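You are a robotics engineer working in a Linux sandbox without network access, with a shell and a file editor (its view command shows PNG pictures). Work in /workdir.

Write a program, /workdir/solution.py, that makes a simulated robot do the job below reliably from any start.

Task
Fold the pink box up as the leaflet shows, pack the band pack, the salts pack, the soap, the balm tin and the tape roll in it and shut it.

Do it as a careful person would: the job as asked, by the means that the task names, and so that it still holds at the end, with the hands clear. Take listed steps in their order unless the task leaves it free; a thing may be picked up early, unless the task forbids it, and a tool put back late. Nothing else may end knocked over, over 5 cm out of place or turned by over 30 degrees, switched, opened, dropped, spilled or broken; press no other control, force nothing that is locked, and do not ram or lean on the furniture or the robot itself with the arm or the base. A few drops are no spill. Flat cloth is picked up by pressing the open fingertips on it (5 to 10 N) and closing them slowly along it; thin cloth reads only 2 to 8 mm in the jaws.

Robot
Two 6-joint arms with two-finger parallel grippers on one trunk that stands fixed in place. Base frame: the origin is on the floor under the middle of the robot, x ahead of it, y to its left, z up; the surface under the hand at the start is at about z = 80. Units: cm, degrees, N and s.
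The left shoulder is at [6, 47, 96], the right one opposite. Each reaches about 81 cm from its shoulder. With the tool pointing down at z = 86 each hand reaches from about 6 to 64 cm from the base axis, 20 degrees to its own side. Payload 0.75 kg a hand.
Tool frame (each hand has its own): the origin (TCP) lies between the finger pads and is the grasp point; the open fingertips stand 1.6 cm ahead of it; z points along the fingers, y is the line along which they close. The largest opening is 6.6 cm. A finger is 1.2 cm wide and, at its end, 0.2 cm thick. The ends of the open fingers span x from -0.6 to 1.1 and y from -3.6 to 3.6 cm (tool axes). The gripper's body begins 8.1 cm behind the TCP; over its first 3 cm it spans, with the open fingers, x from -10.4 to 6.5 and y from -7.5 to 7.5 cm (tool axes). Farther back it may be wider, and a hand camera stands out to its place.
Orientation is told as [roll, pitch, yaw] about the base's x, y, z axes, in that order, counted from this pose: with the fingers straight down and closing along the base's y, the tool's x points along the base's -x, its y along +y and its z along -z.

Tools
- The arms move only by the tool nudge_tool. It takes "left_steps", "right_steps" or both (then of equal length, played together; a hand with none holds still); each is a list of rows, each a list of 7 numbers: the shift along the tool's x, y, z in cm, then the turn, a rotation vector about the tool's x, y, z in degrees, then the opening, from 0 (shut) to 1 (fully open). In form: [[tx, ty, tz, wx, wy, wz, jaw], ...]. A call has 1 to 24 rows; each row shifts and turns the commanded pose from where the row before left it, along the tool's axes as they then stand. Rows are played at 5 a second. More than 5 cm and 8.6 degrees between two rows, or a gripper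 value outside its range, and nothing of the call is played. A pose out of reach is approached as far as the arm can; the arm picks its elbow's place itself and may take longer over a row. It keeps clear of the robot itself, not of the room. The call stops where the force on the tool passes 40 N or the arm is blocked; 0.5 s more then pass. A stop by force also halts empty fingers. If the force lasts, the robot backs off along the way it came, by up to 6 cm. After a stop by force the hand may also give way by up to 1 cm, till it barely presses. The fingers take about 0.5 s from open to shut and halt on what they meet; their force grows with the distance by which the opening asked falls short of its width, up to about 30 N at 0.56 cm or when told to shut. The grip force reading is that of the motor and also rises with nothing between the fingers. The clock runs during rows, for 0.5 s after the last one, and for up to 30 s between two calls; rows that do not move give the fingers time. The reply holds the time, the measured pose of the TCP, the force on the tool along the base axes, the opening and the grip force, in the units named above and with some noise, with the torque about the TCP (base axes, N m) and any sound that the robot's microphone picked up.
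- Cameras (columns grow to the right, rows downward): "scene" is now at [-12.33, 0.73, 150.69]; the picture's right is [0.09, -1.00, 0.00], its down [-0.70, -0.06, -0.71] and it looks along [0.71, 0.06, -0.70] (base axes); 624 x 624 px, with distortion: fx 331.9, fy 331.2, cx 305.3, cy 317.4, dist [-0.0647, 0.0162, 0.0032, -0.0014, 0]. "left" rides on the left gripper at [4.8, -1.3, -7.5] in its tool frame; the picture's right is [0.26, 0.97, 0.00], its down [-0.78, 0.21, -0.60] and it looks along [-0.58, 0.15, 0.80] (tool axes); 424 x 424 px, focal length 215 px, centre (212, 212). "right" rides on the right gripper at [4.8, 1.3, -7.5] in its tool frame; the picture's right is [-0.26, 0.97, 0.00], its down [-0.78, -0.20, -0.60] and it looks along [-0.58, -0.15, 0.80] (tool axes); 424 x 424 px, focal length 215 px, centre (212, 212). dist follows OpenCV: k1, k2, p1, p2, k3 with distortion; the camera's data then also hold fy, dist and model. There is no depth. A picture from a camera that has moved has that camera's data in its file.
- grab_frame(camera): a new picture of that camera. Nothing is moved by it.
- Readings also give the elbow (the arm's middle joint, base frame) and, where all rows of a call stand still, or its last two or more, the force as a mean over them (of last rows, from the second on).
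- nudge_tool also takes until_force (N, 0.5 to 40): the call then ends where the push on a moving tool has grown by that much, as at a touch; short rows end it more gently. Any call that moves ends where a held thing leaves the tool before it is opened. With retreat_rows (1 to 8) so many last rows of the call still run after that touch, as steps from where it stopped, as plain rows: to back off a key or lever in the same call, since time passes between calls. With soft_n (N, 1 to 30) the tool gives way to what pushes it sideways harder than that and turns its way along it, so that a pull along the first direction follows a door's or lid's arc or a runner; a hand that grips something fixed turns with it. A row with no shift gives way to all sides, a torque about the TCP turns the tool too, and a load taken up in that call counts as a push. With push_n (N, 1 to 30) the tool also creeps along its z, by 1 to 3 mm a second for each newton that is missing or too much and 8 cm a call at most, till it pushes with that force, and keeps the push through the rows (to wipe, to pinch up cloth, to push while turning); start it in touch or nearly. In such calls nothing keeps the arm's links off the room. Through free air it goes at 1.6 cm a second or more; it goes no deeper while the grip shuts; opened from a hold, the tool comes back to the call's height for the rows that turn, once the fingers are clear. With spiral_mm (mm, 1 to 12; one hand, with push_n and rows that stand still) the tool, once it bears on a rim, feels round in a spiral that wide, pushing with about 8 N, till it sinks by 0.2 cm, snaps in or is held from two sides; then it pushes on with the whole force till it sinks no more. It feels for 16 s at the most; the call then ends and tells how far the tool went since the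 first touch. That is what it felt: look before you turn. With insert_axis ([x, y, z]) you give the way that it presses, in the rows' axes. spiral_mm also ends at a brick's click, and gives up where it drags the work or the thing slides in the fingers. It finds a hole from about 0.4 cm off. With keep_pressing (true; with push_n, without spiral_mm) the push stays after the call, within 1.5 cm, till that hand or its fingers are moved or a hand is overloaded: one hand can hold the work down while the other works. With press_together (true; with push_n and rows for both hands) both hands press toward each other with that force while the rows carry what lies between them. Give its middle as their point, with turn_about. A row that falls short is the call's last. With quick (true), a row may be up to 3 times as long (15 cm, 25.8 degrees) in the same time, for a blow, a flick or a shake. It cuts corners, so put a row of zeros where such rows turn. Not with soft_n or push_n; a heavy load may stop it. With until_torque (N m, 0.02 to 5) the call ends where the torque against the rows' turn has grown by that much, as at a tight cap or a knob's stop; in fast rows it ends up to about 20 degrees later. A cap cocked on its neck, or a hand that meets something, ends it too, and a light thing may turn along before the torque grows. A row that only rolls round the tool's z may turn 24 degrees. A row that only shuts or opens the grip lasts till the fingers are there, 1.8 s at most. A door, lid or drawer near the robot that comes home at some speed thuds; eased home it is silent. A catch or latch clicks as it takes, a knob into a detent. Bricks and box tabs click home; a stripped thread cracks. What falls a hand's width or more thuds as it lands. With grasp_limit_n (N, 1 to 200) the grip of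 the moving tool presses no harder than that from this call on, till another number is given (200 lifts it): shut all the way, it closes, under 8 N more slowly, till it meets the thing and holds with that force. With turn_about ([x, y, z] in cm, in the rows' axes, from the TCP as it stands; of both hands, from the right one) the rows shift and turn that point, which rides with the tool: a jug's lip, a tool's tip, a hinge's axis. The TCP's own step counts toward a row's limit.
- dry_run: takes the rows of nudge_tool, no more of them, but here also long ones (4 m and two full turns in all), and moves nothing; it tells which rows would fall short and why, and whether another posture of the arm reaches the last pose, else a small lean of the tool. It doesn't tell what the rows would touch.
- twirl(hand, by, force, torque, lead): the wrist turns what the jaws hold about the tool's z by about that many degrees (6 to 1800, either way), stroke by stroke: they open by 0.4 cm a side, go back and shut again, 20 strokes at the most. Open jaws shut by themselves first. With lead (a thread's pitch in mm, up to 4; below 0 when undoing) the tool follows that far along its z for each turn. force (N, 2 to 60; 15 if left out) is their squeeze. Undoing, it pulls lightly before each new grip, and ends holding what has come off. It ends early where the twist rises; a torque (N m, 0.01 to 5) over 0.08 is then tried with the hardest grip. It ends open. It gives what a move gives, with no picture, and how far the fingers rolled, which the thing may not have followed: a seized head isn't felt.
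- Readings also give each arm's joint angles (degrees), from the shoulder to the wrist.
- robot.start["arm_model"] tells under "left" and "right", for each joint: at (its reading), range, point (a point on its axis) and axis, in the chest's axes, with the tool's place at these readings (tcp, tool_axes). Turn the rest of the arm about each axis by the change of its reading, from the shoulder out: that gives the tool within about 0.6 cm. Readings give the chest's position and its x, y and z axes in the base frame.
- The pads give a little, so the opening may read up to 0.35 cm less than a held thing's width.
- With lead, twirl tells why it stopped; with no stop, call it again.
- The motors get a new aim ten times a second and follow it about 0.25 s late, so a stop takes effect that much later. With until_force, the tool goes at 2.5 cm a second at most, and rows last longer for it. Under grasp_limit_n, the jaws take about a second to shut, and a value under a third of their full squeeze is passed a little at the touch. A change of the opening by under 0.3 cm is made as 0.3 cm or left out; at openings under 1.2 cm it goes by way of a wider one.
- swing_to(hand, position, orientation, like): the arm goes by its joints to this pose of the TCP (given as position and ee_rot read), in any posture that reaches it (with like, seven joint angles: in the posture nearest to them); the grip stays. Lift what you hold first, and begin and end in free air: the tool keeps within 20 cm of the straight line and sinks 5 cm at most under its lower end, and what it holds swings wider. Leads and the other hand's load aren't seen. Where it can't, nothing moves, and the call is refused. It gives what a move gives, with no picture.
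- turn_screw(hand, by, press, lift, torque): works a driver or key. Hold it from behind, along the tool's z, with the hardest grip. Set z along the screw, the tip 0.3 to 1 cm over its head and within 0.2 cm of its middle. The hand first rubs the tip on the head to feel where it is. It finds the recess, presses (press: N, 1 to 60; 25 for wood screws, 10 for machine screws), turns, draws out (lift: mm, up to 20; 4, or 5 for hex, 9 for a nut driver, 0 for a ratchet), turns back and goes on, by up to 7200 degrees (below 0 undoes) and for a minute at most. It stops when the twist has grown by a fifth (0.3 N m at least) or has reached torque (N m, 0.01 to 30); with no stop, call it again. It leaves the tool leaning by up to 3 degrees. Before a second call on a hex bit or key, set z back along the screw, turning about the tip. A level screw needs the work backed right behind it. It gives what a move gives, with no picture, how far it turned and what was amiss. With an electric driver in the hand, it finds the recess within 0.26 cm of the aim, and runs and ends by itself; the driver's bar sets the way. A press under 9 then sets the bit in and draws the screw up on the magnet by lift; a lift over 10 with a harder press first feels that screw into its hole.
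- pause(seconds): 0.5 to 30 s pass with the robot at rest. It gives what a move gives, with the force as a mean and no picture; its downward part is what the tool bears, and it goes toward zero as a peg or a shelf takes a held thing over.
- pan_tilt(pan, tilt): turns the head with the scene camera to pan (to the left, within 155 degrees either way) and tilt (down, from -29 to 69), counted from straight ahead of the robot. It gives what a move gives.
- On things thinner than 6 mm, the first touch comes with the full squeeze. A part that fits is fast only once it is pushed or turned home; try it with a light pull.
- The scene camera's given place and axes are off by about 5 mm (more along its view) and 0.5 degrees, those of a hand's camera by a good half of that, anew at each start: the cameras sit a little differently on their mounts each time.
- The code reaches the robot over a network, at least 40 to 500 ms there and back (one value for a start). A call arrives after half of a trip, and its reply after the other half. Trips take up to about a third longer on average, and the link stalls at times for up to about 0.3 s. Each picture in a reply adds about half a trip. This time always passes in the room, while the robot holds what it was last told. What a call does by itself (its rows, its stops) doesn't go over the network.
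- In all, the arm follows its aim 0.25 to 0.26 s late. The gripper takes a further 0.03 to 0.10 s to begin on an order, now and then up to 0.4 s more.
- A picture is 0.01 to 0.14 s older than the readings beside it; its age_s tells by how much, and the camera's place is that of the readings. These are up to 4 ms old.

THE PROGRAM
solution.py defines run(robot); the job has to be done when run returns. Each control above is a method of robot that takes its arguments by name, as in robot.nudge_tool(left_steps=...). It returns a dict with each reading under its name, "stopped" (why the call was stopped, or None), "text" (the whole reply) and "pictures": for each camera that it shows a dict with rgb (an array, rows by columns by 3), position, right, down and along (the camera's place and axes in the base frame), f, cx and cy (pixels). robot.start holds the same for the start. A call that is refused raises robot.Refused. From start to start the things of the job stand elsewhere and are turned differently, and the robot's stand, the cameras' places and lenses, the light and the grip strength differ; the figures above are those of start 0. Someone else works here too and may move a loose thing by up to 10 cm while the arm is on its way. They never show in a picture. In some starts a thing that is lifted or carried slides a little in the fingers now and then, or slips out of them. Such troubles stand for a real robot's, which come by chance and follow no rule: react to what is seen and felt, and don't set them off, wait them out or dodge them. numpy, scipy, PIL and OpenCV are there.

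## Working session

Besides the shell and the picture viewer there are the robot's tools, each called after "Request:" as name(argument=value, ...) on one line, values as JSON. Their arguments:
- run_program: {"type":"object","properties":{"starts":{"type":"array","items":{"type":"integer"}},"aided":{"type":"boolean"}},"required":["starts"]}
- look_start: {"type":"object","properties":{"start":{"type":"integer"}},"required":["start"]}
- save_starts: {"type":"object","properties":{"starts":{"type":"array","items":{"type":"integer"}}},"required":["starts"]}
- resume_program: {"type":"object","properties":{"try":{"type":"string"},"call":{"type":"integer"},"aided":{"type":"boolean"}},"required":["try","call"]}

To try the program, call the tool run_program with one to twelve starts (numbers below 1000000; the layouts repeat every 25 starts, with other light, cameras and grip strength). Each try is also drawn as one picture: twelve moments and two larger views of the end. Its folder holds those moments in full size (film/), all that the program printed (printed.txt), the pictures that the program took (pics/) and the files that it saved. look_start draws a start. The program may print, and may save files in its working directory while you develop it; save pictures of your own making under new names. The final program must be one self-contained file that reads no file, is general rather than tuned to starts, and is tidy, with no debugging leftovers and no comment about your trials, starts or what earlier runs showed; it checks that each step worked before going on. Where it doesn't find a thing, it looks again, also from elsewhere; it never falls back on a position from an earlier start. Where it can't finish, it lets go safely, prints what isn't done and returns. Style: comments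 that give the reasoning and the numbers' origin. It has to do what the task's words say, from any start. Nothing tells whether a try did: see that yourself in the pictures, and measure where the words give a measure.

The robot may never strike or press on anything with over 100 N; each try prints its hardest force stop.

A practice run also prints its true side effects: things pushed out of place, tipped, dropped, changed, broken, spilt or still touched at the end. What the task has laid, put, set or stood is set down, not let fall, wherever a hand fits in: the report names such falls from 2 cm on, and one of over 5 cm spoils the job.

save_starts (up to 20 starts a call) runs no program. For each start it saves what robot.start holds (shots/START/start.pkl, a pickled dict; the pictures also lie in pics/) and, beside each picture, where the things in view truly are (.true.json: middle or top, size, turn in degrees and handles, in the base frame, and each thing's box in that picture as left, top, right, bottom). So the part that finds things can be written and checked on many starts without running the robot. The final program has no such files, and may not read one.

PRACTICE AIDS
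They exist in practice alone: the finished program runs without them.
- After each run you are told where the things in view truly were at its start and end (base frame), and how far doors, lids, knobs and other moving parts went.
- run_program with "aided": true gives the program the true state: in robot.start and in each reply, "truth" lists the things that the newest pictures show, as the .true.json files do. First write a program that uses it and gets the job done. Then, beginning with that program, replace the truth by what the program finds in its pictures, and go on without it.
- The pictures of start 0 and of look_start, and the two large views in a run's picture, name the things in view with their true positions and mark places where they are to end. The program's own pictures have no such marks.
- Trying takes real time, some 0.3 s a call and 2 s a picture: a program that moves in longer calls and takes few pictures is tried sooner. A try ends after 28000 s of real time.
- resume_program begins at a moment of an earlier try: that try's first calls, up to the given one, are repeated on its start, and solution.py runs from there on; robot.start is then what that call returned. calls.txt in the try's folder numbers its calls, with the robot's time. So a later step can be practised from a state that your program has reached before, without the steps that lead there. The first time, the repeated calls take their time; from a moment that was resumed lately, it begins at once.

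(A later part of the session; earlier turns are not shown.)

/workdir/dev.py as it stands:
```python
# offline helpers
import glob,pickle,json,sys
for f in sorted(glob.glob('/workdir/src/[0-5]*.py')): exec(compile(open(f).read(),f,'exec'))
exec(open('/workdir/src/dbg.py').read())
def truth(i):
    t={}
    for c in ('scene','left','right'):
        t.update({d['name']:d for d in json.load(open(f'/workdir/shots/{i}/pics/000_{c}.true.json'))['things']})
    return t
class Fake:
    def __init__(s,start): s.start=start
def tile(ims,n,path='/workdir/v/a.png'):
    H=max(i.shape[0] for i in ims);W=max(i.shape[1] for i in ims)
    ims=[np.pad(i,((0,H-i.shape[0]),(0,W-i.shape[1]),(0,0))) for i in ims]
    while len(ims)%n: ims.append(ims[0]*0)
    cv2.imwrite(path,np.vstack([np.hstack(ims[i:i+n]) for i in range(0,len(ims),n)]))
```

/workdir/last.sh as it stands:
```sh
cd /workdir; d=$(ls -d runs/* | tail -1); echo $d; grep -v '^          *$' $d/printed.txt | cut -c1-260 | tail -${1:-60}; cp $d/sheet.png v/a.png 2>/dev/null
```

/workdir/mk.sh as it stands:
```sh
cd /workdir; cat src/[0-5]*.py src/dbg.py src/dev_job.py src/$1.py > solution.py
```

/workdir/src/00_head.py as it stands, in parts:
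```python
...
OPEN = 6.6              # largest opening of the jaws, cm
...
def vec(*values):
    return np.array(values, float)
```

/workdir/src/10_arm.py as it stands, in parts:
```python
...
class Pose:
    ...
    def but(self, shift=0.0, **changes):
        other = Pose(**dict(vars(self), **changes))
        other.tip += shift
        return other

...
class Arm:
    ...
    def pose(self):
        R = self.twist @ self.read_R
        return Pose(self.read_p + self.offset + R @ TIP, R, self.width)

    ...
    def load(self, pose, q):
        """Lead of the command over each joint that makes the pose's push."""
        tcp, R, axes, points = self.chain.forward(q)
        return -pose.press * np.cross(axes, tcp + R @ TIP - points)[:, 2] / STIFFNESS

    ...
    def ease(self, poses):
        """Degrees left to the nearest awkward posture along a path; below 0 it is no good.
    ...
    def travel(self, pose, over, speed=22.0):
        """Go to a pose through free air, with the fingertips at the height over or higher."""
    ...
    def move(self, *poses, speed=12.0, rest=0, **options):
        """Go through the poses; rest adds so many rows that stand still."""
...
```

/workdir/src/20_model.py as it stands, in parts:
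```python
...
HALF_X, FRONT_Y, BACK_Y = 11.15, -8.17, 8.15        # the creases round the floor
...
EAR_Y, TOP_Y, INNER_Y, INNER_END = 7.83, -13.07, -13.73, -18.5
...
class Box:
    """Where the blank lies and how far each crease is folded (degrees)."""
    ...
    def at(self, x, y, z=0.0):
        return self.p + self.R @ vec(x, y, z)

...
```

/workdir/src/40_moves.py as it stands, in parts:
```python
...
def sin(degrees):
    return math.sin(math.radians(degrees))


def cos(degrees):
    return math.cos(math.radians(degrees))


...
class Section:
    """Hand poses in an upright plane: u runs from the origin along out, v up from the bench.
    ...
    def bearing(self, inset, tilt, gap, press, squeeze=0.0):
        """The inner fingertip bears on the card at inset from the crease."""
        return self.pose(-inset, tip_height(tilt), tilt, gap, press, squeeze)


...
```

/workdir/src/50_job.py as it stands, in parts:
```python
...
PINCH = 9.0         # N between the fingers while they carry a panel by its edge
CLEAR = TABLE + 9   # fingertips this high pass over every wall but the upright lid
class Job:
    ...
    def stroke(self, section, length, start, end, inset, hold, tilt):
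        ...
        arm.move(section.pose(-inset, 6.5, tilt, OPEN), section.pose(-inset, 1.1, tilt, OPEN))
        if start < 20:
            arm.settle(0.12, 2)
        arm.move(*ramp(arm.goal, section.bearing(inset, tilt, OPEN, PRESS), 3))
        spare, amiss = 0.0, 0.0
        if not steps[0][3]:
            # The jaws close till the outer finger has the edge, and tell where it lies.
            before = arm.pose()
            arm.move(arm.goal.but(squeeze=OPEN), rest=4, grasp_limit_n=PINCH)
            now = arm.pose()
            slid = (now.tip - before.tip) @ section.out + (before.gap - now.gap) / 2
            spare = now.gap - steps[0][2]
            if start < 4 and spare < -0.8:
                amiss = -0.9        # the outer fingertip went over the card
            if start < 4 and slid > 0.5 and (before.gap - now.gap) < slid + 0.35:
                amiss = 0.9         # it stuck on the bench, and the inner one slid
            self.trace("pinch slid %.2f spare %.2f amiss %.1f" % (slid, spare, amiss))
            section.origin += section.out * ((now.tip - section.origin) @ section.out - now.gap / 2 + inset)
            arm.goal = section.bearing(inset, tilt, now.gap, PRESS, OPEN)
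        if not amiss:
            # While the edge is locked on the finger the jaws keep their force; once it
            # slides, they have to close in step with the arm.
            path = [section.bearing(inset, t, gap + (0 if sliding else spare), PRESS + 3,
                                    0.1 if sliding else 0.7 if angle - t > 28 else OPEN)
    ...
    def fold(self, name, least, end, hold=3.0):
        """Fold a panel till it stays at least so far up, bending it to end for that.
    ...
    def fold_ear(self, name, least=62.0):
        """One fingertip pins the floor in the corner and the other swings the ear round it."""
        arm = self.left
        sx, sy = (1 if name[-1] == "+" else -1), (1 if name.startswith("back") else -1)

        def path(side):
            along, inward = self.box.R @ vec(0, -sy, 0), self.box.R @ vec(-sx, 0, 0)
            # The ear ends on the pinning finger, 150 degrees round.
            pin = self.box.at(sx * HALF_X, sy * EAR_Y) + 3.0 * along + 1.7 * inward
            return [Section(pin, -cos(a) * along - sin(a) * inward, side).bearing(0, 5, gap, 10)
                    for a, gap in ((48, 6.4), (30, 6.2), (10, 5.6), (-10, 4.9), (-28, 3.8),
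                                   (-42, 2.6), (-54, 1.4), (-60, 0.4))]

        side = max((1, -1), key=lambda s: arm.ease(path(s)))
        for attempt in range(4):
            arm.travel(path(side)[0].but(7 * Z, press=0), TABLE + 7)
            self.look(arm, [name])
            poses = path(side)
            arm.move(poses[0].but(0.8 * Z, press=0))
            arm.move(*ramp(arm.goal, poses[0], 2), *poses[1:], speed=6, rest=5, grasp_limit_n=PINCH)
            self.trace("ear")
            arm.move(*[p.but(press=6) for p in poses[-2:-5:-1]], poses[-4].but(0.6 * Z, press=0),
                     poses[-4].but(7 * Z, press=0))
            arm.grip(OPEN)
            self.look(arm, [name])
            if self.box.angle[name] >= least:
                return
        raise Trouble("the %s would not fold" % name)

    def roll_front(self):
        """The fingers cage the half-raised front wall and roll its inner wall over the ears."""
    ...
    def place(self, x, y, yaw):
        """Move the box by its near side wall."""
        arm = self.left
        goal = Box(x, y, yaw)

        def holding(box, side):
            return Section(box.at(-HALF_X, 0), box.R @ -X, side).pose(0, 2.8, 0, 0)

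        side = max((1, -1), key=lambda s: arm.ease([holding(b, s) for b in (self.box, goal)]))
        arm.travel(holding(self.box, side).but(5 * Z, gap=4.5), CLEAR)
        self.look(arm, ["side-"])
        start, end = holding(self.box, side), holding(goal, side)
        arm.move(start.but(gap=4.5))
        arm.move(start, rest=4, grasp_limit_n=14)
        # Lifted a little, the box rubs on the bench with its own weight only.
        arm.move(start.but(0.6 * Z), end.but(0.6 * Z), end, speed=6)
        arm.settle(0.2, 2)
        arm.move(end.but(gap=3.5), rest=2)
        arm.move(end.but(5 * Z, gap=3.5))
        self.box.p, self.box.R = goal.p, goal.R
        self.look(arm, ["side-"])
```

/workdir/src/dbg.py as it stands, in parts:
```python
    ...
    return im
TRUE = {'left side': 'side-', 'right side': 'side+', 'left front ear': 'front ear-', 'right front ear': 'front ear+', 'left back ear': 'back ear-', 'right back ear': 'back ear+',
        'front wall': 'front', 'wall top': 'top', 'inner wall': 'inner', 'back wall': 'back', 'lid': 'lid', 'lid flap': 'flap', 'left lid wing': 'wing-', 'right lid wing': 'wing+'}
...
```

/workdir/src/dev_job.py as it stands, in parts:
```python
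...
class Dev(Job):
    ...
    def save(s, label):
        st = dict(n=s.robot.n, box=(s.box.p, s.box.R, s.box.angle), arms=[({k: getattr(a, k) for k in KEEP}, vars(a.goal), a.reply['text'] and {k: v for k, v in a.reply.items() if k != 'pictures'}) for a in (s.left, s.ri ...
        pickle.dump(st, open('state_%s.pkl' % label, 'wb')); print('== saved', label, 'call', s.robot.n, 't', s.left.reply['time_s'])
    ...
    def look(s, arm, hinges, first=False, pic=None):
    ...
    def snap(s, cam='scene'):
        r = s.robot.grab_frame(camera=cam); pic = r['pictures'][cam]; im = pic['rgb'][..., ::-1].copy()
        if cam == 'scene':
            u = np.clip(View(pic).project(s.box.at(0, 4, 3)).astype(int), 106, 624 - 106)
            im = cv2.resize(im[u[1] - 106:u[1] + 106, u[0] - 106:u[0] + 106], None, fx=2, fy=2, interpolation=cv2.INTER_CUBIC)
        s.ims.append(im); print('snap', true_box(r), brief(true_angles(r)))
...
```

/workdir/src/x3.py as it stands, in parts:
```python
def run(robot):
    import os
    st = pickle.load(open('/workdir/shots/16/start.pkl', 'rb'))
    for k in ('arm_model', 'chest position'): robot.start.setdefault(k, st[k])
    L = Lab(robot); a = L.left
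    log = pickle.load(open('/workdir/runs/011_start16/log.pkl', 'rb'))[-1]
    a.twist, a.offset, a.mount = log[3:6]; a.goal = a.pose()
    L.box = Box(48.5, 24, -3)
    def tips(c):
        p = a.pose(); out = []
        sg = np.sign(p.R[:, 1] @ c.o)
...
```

View /workdir/v/a.png

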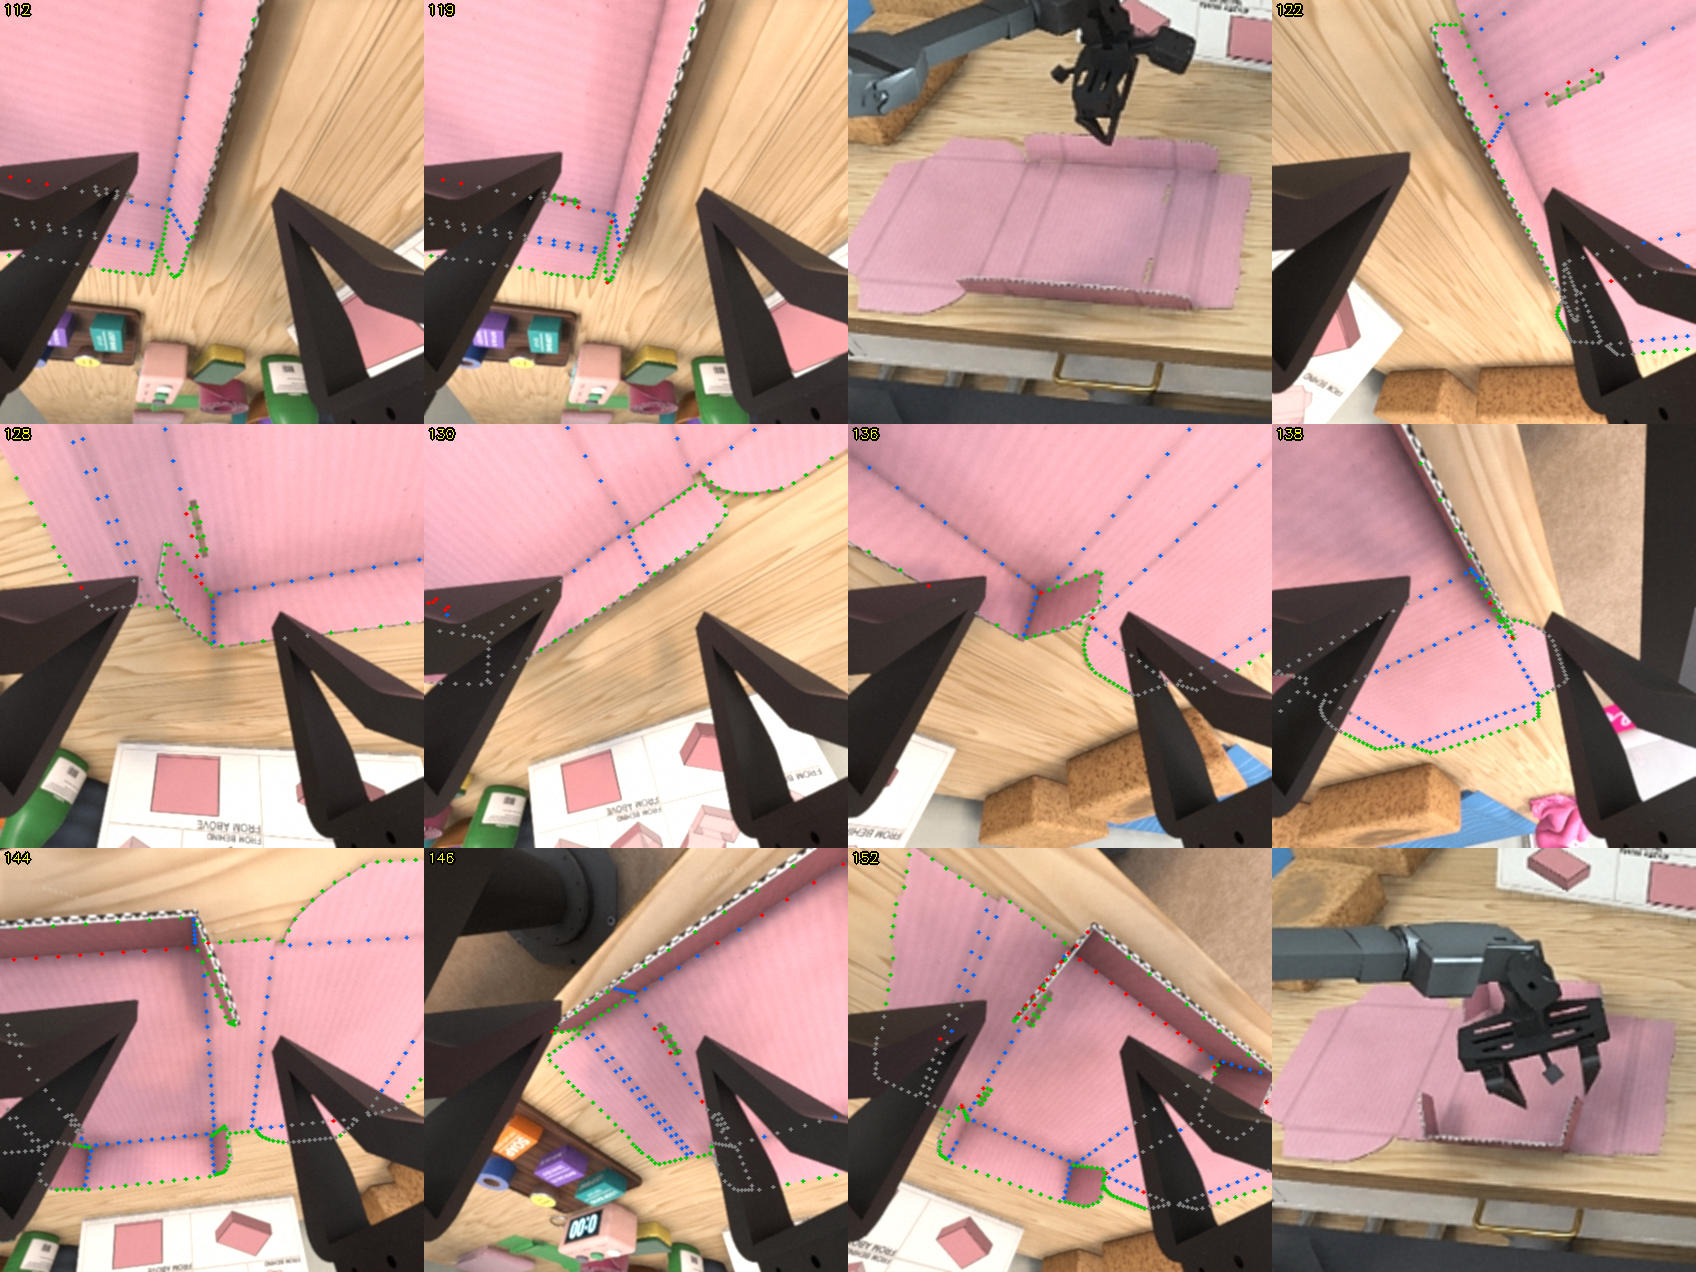

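```bash
cd /workdir; python3 - <<'E'
s=open('src/50_job.py').read()
s=s.replace("""            arm.move(arm.goal.but(squeeze=OPEN), rest=4, grasp_limit_n=PINCH)
            now = arm.pose()
""","""            stopped = not arm.move(arm.goal.but(squeeze=OPEN), rest=4, grasp_limit_n=PINCH)
            now = arm.pose()
""")
s=s.replace("""            if start < 4 and slid > 0.5 and (before.gap - now.gap) < slid + 0.35:
""","""            if stopped or start < 4 and slid > 0.5 and before.gap - now.gap < slid + 0.35:
""")
old=s[s.index("        arm.travel(holding(self.box, side)"):s.index("        arm.move(start, rest=4")]
new='''        arm.travel(holding(self.box, side).but(5 * Z, gap=OPEN), CLEAR)
        self.look(arm, ["side-"])
        start, end = holding(self.box, side), holding(goal, side)
        lean = self.box.R @ -X * 3.8 * cos(self.box.angle["side-"])
        arm.move(start.but(lean + 3.5 * Z, gap=5), start.but(lean, gap=5))
'''
s=s.replace(old,new)
s=s.replace("""        arm.move(end.but(gap=3.5), rest=2)
        arm.move(end.but(5 * Z, gap=3.5))
""","""        lean = goal.R @ -X * 3.8 * cos(self.box.angle["side-"])
        arm.move(end.but(lean, gap=5), speed=4)
        arm.move(end.but(lean + 5 * Z, gap=5), end.but(5 * Z, gap=OPEN))
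""")
s=s.replace("        arm.move(start, rest=4, grasp_limit_n=14)","        arm.move(start, speed=4, rest=4, grasp_limit_n=14)")
open('src/50_job.py','w').write(s)
E
cat > src/x5.py <<'E'
def script(J):
    J.load('023_start16', 'ears')
    J.place(39.5, 26, 0); J.save('far')
    J.fold('inner', 80, 165); J.snap(); J.save('inner')
    J.fold('front', 42, 88); J.snap(); J.save('front')
    J.roll_front(); J.snap(); J.save('roll')
E
sh mk.sh x5
```

```text
(no output)
```

Request:
resume_program(try="runs/023_start16", call=153, aided=true)

```text
start 16: the program ran to its end; ended at 410 s after 91 calls; force stops 3, the hardest at 53 N; side effects: none; picture: runs/024_start16/film.png
truly, at the start (base frame, cm): pink box middle [49.6, 24.3, 80.1], turned -3.0 degrees; band pack middle [48.5, -4.4, 81.5], turned -87.0 degrees; pink box inside top [49.6, 24.5, 80.3], turned -3.0 degrees; salts pack middle [41.1, -4.2, 81.6], turned -94.0 degrees; soap middle [33.8, -4.3, 81.3], turned -88.0 degrees; balm tin middle [45.0, -14.2, 81.3], turned -90.0 degrees; tape roll middle [36.5, -14.2, 81.6], turned -90.0 degrees; dark goods tray middle [41.0, -9.0, 80.5], turned -90.0 degrees; add key middle [58.1, -10.5, 85.9], slid to -0.0 (shut 0.0, open 0.2); start key middle [58.1, -14.5, 85.9], slid to -0.0 (shut 0.0, open 0.2); pink box left front ear middle [35.4, 14.3, 80.1], turned to -0.0 degrees (shut 90.0, open 0.0); pink box left side middle [36.0, 25.0, 80.1], turned to 0.0 degrees (shut 90.0, open 0.0); clear key middle [58.1, -18.5, 85.9], slid to -0.0 (shut 0.0, open 0.2); hold timer middle [57.5, -14.5, 82.9], turned -90.0 degrees; pink box left back ear middle [36.6, 35.6, 80.1], turned to 0.0 degrees (shut 90.0, open 0.0); strap ring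 middle [54.7, -24.5, 80.2], turned 0.0 degrees
truly, at the end (base frame, cm): pink box middle [41.8, 36.4, 80.2], turned 3.0 degrees; band pack middle [48.5, -4.4, 81.5], turned -87.0 degrees; pink box inside top [41.8, 36.6, 80.3], turned 3.0 degrees; salts pack middle [41.1, -4.2, 81.6], turned -94.0 degrees; soap middle [33.8, -4.3, 81.3], turned -88.0 degrees; balm tin middle [45.0, -14.2, 81.3], turned -90.0 degrees; tape roll middle [36.5, -14.2, 81.6], turned -90.0 degrees; pink box inner wall middle [42.5, 24.9, 85.1], turned to 1.5 degrees (shut 90.0, open 0.0); pink box wall top middle [42.6, 23.9, 82.5], turned to 83.8 degrees (shut 90.0, open 0.0); pink box front wall middle [42.4, 26.0, 81.2], turned to 24.8 degrees (shut 90.0, open 0.0); pink box right front ear middle [51.2, 28.3, 83.1], turned to 74.8 degrees (shut 90.0, open 0.0); pink box left front ear middle [33.5, 27.6, 83.1], turned to 80.9 degrees (shut 90.0, open 0.0); pink box right side middle [53.5, 37.1, 82.6], turned to 78.6 degrees (shut 90.0, open 0.0); pink box left side middle [30.2, 35.7, 82.6], turned to 78.5 degrees (shut 90.0, open 0.0); pink box right back ear middle [50.4, 45.6, 83.1], turned to 71.5 degrees (shut 90.0, open 0.0); pink box left back ear middle [32.2, 44.7, 83.1], turned to 69.2 degrees (shut 90.0, open 0.0)
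truly, parts that move: add key slides from 0 (shut) to 2 (open) mm: -0 at the start, -0 to -0 on the way, -0 at the end; start key slides from 0 (shut) to 2 (open) mm: -0 at the start, -0 to -0 on the way, -0 at the end; pink box left front ear turns from 90 (shut) to 0 (open) degrees: -0 at the start, -2.4 to 149.4 on the way, 80.9 at the end; pink box left side turns from 90 (shut) to 0 (open) degrees: 0 at the start, 0 to 91.4 on the way, 78.5 at the end; clear key slides from 0 (shut) to 2 (open) mm: -0 at the start, -0 to -0 on the way, -0 at the end; pink box left back ear turns from 90 (shut) to 0 (open) degrees: 0 at the start, -0.8 to 132.8 on the way, 69.2 at the end; pink box front wall turns from 90 (shut) to 0 (open) degrees: 0.3 at the start, -0.1 to 83.5 on the way, 24.8 at the end; pink box back wall turns from 90 (shut) to 0 (open) degrees: -0.1 at the start, -0.2 to 0.2 on the way, -0 at the end
```

```bash
cd /workdir; sh last.sh 70
```

```text
runs/024_start16
look 155 q0.74 79 tw [-1.6  0.4  5. ] box [42.5 27.1] 1.0 ([42.5, 27.1], 1.0) side-=65
look 163 q0.73 69 tw [-1.4  0.4  4.8] box [39.8 26.2] 0.0 ([39.8, 26.2], 0.0) side-=79
== saved far call 163 t 280.3
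look 165 q0.80 92 tw [-1.4  1.2  4. ] box [39.8 26.2] 0.1 ([39.8, 26.2], 0.0) top=0 inner=0
   pinch slid 0.18 spare 0.10 amiss 0.0 err [ 0.1  0.1 -0. ] w6.2/6.6 gf 8.3 F [-9  8 20] [39.8, 26.1] 
   stroke 63 err [-0.6  0.4 -1.3] w3.5/5.4 gf 0.0 F [ 0 -3 13] [40.0, 26.6] top=16
look 174 q0.78 83 tw [-1.3  1.4  3.6] box [40.2 26.8] 0.1 ([40.2, 26.8], 0.0) top=16 inner=-1
   pinch slid 0.00 spare 0.34 amiss 0.0 err [ 0.1  0.5 -0.2] w6.4/6.6 gf 8.8 F [ 7 -4 12] [40.2, 26.8] 
   stroke 78 err [-0.5  0.  -0.8] w4.8/5.4 gf 5.9 F [-2 -6 15] [40.3, 28.4] inner=10 top=58
look 183 q0.82 79 tw [-1.7  0.9  4.1] box [40.5 28.6] 0.9 ([40.5, 28.6], 1.0) top=28 inner=0
   pinch slid 0.07 spare -0.17 amiss 0.0 err [ 0.   0.4 -0.2] w5.9/6.6 gf 7.6 F [ 4  0 12] [40.5, 28.6] 
   stroke 91 err [-0.5  0.2 -0.9] w3.6/4.4 gf 0.1 F [-3 -3 13] [40.5, 28.6] inner=11 top=94
look 191 q0.89 94 tw [-2.1  0.6  3.6] box [40.8 29. ] 0.2 ([40.7, 29.0], 0.0) top=50 inner=1
   stroke 149 err [-0.7 -0.1 -0.5] w1.1/1.3 gf 2.0 F [-5 -3 18] [40.8, 29.0] inner=6 top=146 frontE+=90 frontE-=90
look 198 q0.79 70 tw [-2.   0.5  3.7] box [41.  29.7] 1.0 ([41.0, 29.7], 1.0) top=82 inner=2
snap ([41.0, 29.7, 80.2], 1.0, 0) inner=2 top=82 frontE+=75 frontE-=81 side+=68 side-=79
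== saved inner call 199 t 343.6
look 201 q0.79 92 tw [-1.8  0.3  4.4] box [41.1 29.8] 0.9 ([41.0, 29.7], 1.0) front=-0
   pinch slid 0.87 spare -0.64 amiss 0.0 err [ 0.1 -0.1 -0.1] w5.4/6.6 gf 7.8 F [-9  6 15] [41.2, 29.4] top=87
   stroke 61 err [-0.7 -0.1 -0.5] w4.7/4.8 gf 6.7 F [-4 -5 16] [41.2, 29.9] front=47 top=93 frontE+=81
look 210 q0.74 70 tw [-1.5  0.6  4.1] box [41.3 30.8] 3.0 ([41.4, 30.8], 3.0) front=16
   pinch slid 0.45 spare -0.40 amiss 0.0 err [ 0.1  0.2 -0.3] w5.7/6.6 gf 6.5 F [-7  5 16] [41.7, 30.6] 
   stroke 77 err [-0.7 -0.  -0.7] w4.4/4.8 gf 7.8 F [-2 -6 16] [41.6, 31.7] front=64 frontE+=90
look 217 q0.76 73 tw [-1.7  0.5  4.2] box [42.  31.9] 4.0 ([42.0, 31.9], 4.0) front=27
   pinch slid 0.72 spare -1.05 amiss 0.0 err [ 0.1  0.1 -0.3] w5.0/6.6 gf 5.9 F [-10   5  11] [42.2, 31.8] 
   stroke 93 err [-0.8 -0.4 -0.4] w4.0/3.6 gf 7.7 F [-2 -6 18] [42.2, 32.1] front=84 top=71 frontE+=110 frontE-=102
look 225 q0.93 38 tw [-1.9  0.5  4.2] box [42.6 32.6] 5.0 ([42.6, 32.6], 5.0) front=45
snap ([42.6, 32.6, 80.2], 5.0, 0) top=74 front=45 frontE-=81 side-=77 side+=71 backE+=72 backE-=69
== saved front call 226 t 388.1
look 228 q0.95 75 tw [-1.8  0.2  4. ] box [42.6 32.6] 5.0 ([42.6, 32.6], 5.0) front=45
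   on ears err [0.3 0.  0.3] w5.0/5.1 gf 0.0 F [ 8 -8  5] [42.5, 32.6] top=107 front=49 frontE-=99 side+=81 side-=82
   roll 55 174 err [ 0.2 -0.2  0. ] w4.3/4.3 gf 0.0 F [  9 -10   5] [42.4, 32.9] inner=2 top=109 front=53 frontE-=108 side+=84 side-=85
   roll 65 181 err [-0.1 -0.6  0.1] w4.3/4.3 gf 0.0 F [  9 -10   6] [42.1, 33.2] inner=3 top=109 front=53 frontE-=108 side+=84 side-=85
   roll 75 191 err [-0.2 -1.   0.6] w4.3/4.3 gf 0.0 F [  8 -11  11] [42.0, 33.6] inner=3 top=108 front=54 frontE-=111 side+=84 side-=85
   roll 85 205 err [-0.3 -1.4  1.4] w3.9/4.0 gf 0.0 F [  5 -11  16] [42.0, 33.6] inner=3 top=108 front=56 frontE-=123 side+=85 side-=86
   STOP 235 stopped in row 2 (left hand): the force on the tool passed its limit at 50 N (the readings are from after the 
   roll 90 225 err [0. 0. 0.] w3.4/3.4 gf 0.0 F [-5  5  0] [42.0, 33.9] inner=4 top=106 front=53 frontE-=107 side+=83 side-=83
   STOP 236 stopped in row 5 (left hand): the force on the tool passed its limit at 53 N (the readings are from after the 
   roll 90 242 err [0. 0. 0.] w2.8/2.7 gf 0.2 F [-4  3 -1] [42.0, 34.1] inner=3 top=111 frontE-=98 side+=87 side-=87
   roll 90 256 err [-0.1 -1.7  2.3] w1.9/1.9 gf 0.0 F [-1 -7 23] [42.2, 34.6] inner=3 top=123 front=21 frontE-=88 side+=92 side-=91
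   roll 90 270 err [ 0.7 -1.3  2.2] w1.0/1.0 gf 0.0 F [-4  2 -2] [42.4, 35.3] inner=3 top=115 front=15 side+=78
   squeezed err [ 0.3 -1.1  1.9] w0.0/1.0 gf 16.5 F [ 8 -5  3] [42.2, 35.4] top=111 front=17 side+=78
look 243 q0.75 70 tw [-1.9  0.4  3.7] box [41.9 36.5] 3.1 ([41.8, 36.4], 3.0) front=25
snap ([41.8, 36.4, 80.2], 3.0, 0) inner=2 top=84 front=25 frontE+=75 frontE-=81 side+=79 side-=78 backE+=72 backE-=69
== saved roll call 244 t 409.7
```

View /workdir/v/a.png

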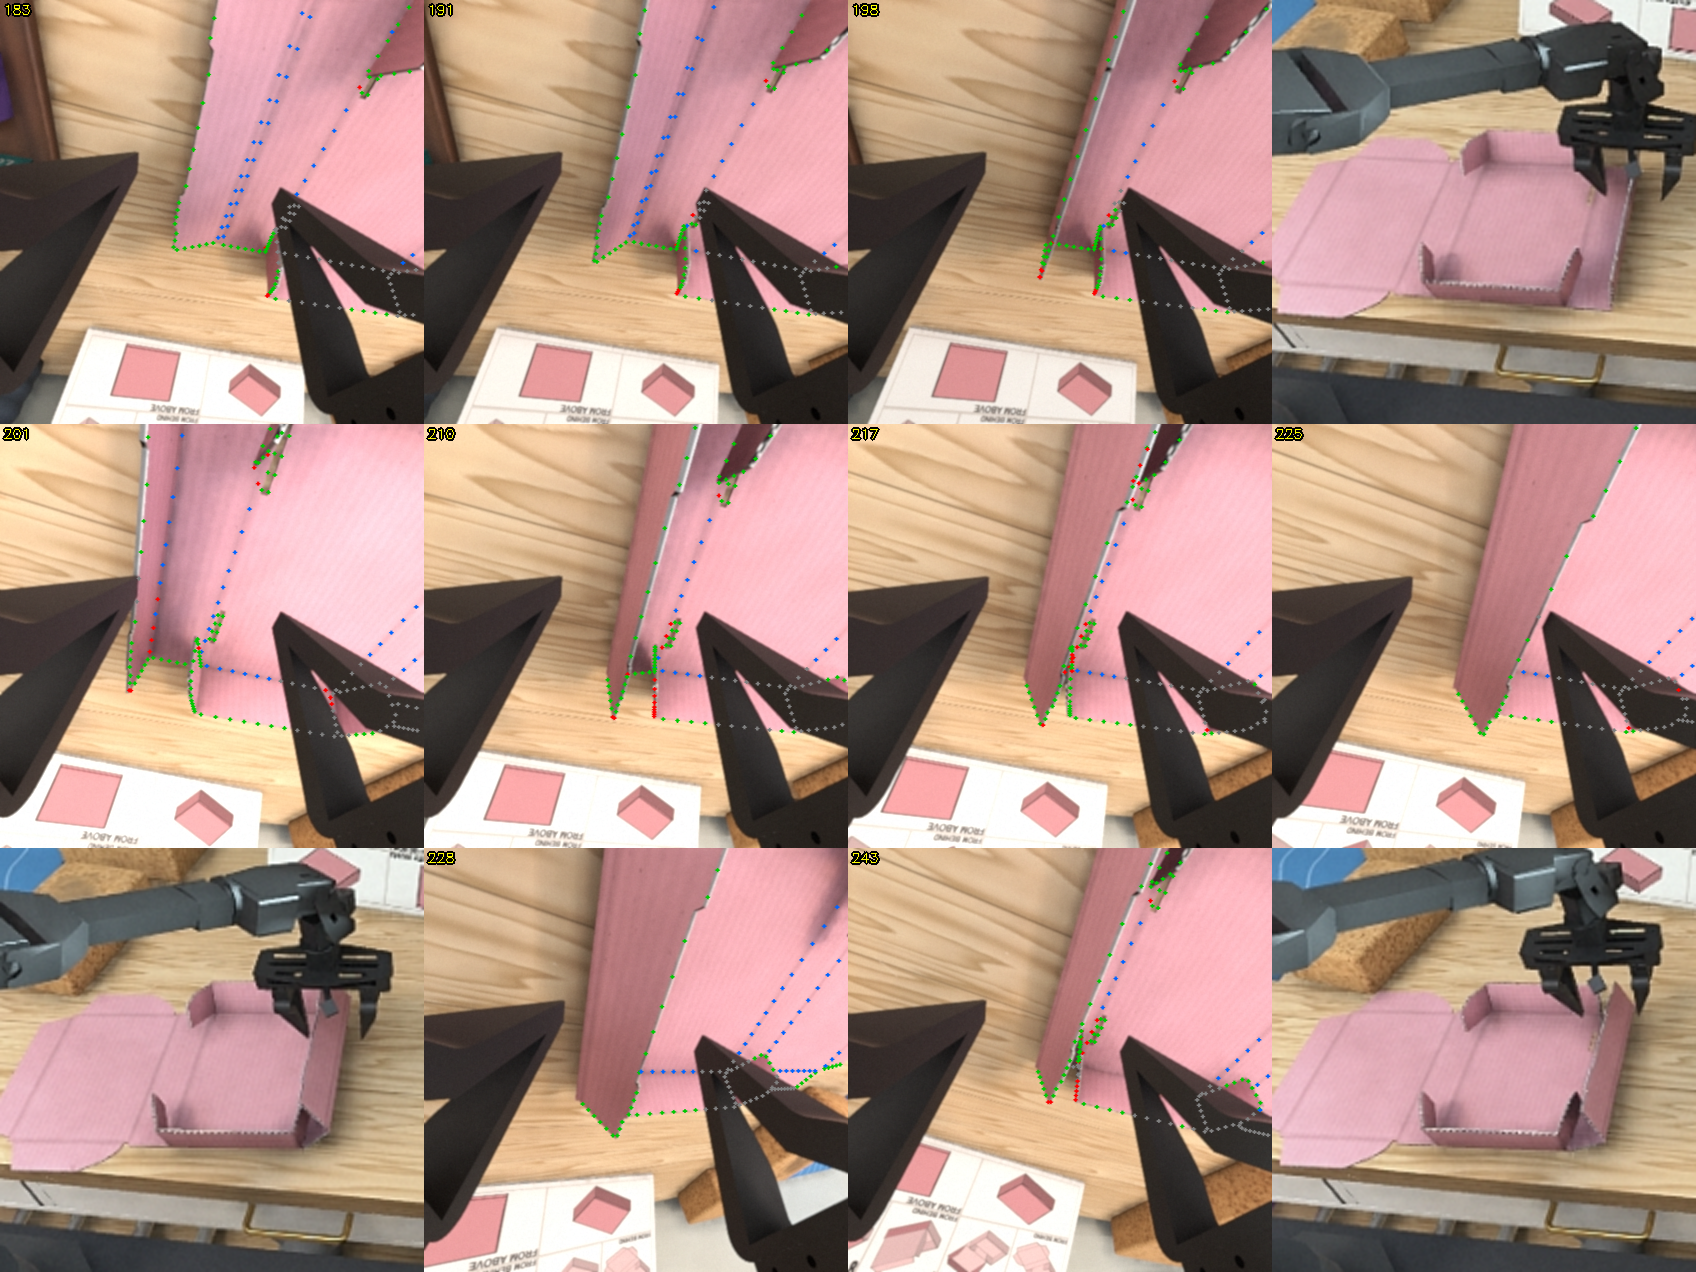

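```bash
cd /workdir
python3 - <<'E'
s=open('/workdir/src/50_job.py').read()
old=s[s.index("        def path(side):"):s.index("        for attempt in range(4):")]
new='''        def path(side):
            along, inward = self.box.R @ vec(0, -sy, 0), self.box.R @ vec(-sx, 0, 0)
            # The ear ends on the pinning finger, 145 degrees round. A finger widens by
            # 2.5 cm toward the camera; where that side faces the wall, the hand leans off it.
            pin = self.box.at(sx * HALF_X, sy * EAR_Y) + 3.3 * along + 2.4 * inward
            toward = side * np.cross(-along, Z) @ inward
            lean = 0.0 if toward > 0 else -14.0 * side
            return [Section(pin, -cos(a) * along - sin(a) * inward, side, lean).bearing(0, 4, gap, 12)
                    for a, gap in ((54, 6.5), (32, 6.4), (10, 5.8), (-10, 5.0), (-28, 3.8),
                                   (-42, 2.6), (-50, 1.4), (-55, 0.4))], lean

        side = max((1, -1), key=lambda s: min(arm.ease(path(s)[0]), 8) - abs(path(s)[1]) / 10)
'''
s=s.replace(old,new).replace("path(side)[0].but(7 * Z","path(side)[0][0].but(7 * Z").replace("poses = path(side)\n","poses = path(side)[0]\n")
open('/workdir/src/50_job.py','w').write(s)
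exec(open('/workdir/dev.py').read())
st=pickle.load(open('/workdir/shots/16/start.pkl','rb')); J=Job(Fake(st)); arm=J.left
for cx,cy in ((39.5,26),(45,26),(39.5,36),(45,36),(39.5,22),(45,22)):
  J.box=Box(cx,cy,0); row=[]
  for name in ('front ear+', 'back ear+', 'back ear-', 'front ear-'):
    sx, sy = (1 if name[-1] == "+" else -1), (1 if name.startswith("back") else -1)
    along, inward = vec(0, -sy, 0), vec(-sx, 0, 0)
    pin = J.box.at(sx * HALF_X, sy * EAR_Y) + 3.3 * along + 2.4 * inward
    for side in (1,-1):
        toward = side * np.cross(-along, Z) @ inward
        lean = 0.0 if toward > 0 else -14.0 * side
        P=[Section(pin, -cos(a) * along - sin(a) * inward, side, lean).bearing(0, 4, gap, 12) for a, gap in ((54, 6.5), (32, 6.4), (10, 5.8), (-10, 5.0), (-28, 3.8),(-42, 2.6), (-50, 1.4), (-55, 0.4))]
        row.append('%d:%.0f(%.0f,%.2f)'%(side,arm.ease(P),lean,-P[3].R[:,2]@inward))
    row.append('|')
  print(cx,cy,*row)
E
```

```text
39.5 26 1:24(0,-0.01) -1:-91(14,0.23) | 1:-98(-14,0.23) -1:31(0,-0.01) | 1:-93(0,-0.01) -1:33(14,0.23) | 1:26(-14,0.23) -1:-96(0,-0.01) |
45 26 1:13(0,-0.01) -1:-92(14,0.23) | 1:-97(-14,0.23) -1:22(0,-0.01) | 1:-90(0,-0.01) -1:38(14,0.23) | 1:31(-14,0.23) -1:-94(0,-0.01) |
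39.5 36 1:31(0,-0.01) -1:-97(14,0.23) | 1:-92(-14,0.23) -1:35(0,-0.01) | 1:-95(0,-0.01) -1:34(14,0.23) | 1:26(-14,0.23) -1:-91(0,-0.01) |
45 36 1:22(0,-0.01) -1:-98(14,0.23) | 1:-91(-14,0.23) -1:26(0,-0.01) | 1:-90(0,-0.01) -1:39(14,0.23) | 1:31(-14,0.23) -1:-97(0,-0.01) |
39.5 22 1:19(0,-0.01) -1:-96(14,0.23) | 1:-100(-14,0.23) -1:28(0,-0.01) | 1:-91(0,-0.01) -1:33(14,0.23) | 1:27(-14,0.23) -1:-98(0,-0.01) |
45 22 1:7(0,-0.01) -1:-91(14,0.23) | 1:-98(-14,0.23) -1:19(0,-0.01) | 1:-93(0,-0.01) -1:38(14,0.23) | 1:28(-14,0.23) -1:-96(0,-0.01) |
```

```bash
cd /workdir && ls && ls runs | tail -30 && wc -l src/*
```

```text
dev.py
f.py
geo.py
idn.py
last.sh
lay.py
mk.sh
mont.py
pics
plot.py
rect.py
rect2.py
runs
shots
solution.py
src
start0
t1.py
v
003_start2
004_start16
005_start16
006_start16
007_start16
008_start16
009_start16
010_start16
011_start16
012_start16
013_start16
014_start16
015_start0
016_start16
017_start16
018_start16
019_start16
020_start16
021_start16
022_start16
023_start16
024_start16
   58 src/00_head.py
  241 src/10_arm.py
  108 src/20_model.py
  313 src/30_vision.py
   98 src/40_moves.py
  206 src/50_job.py
   22 src/dbg.py
   72 src/dev_job.py
   20 src/e1.py
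   19 src/e2.py
   23 src/e3.py
   58 src/exp_base.py
   46 src/kin.py
   33 src/lib0.py
   24 src/x1.py
   45 src/x2.py
   34 src/x3.py
   12 src/x4.py
    6 src/x5.py
   25 src/x6.py
 1463 total
```

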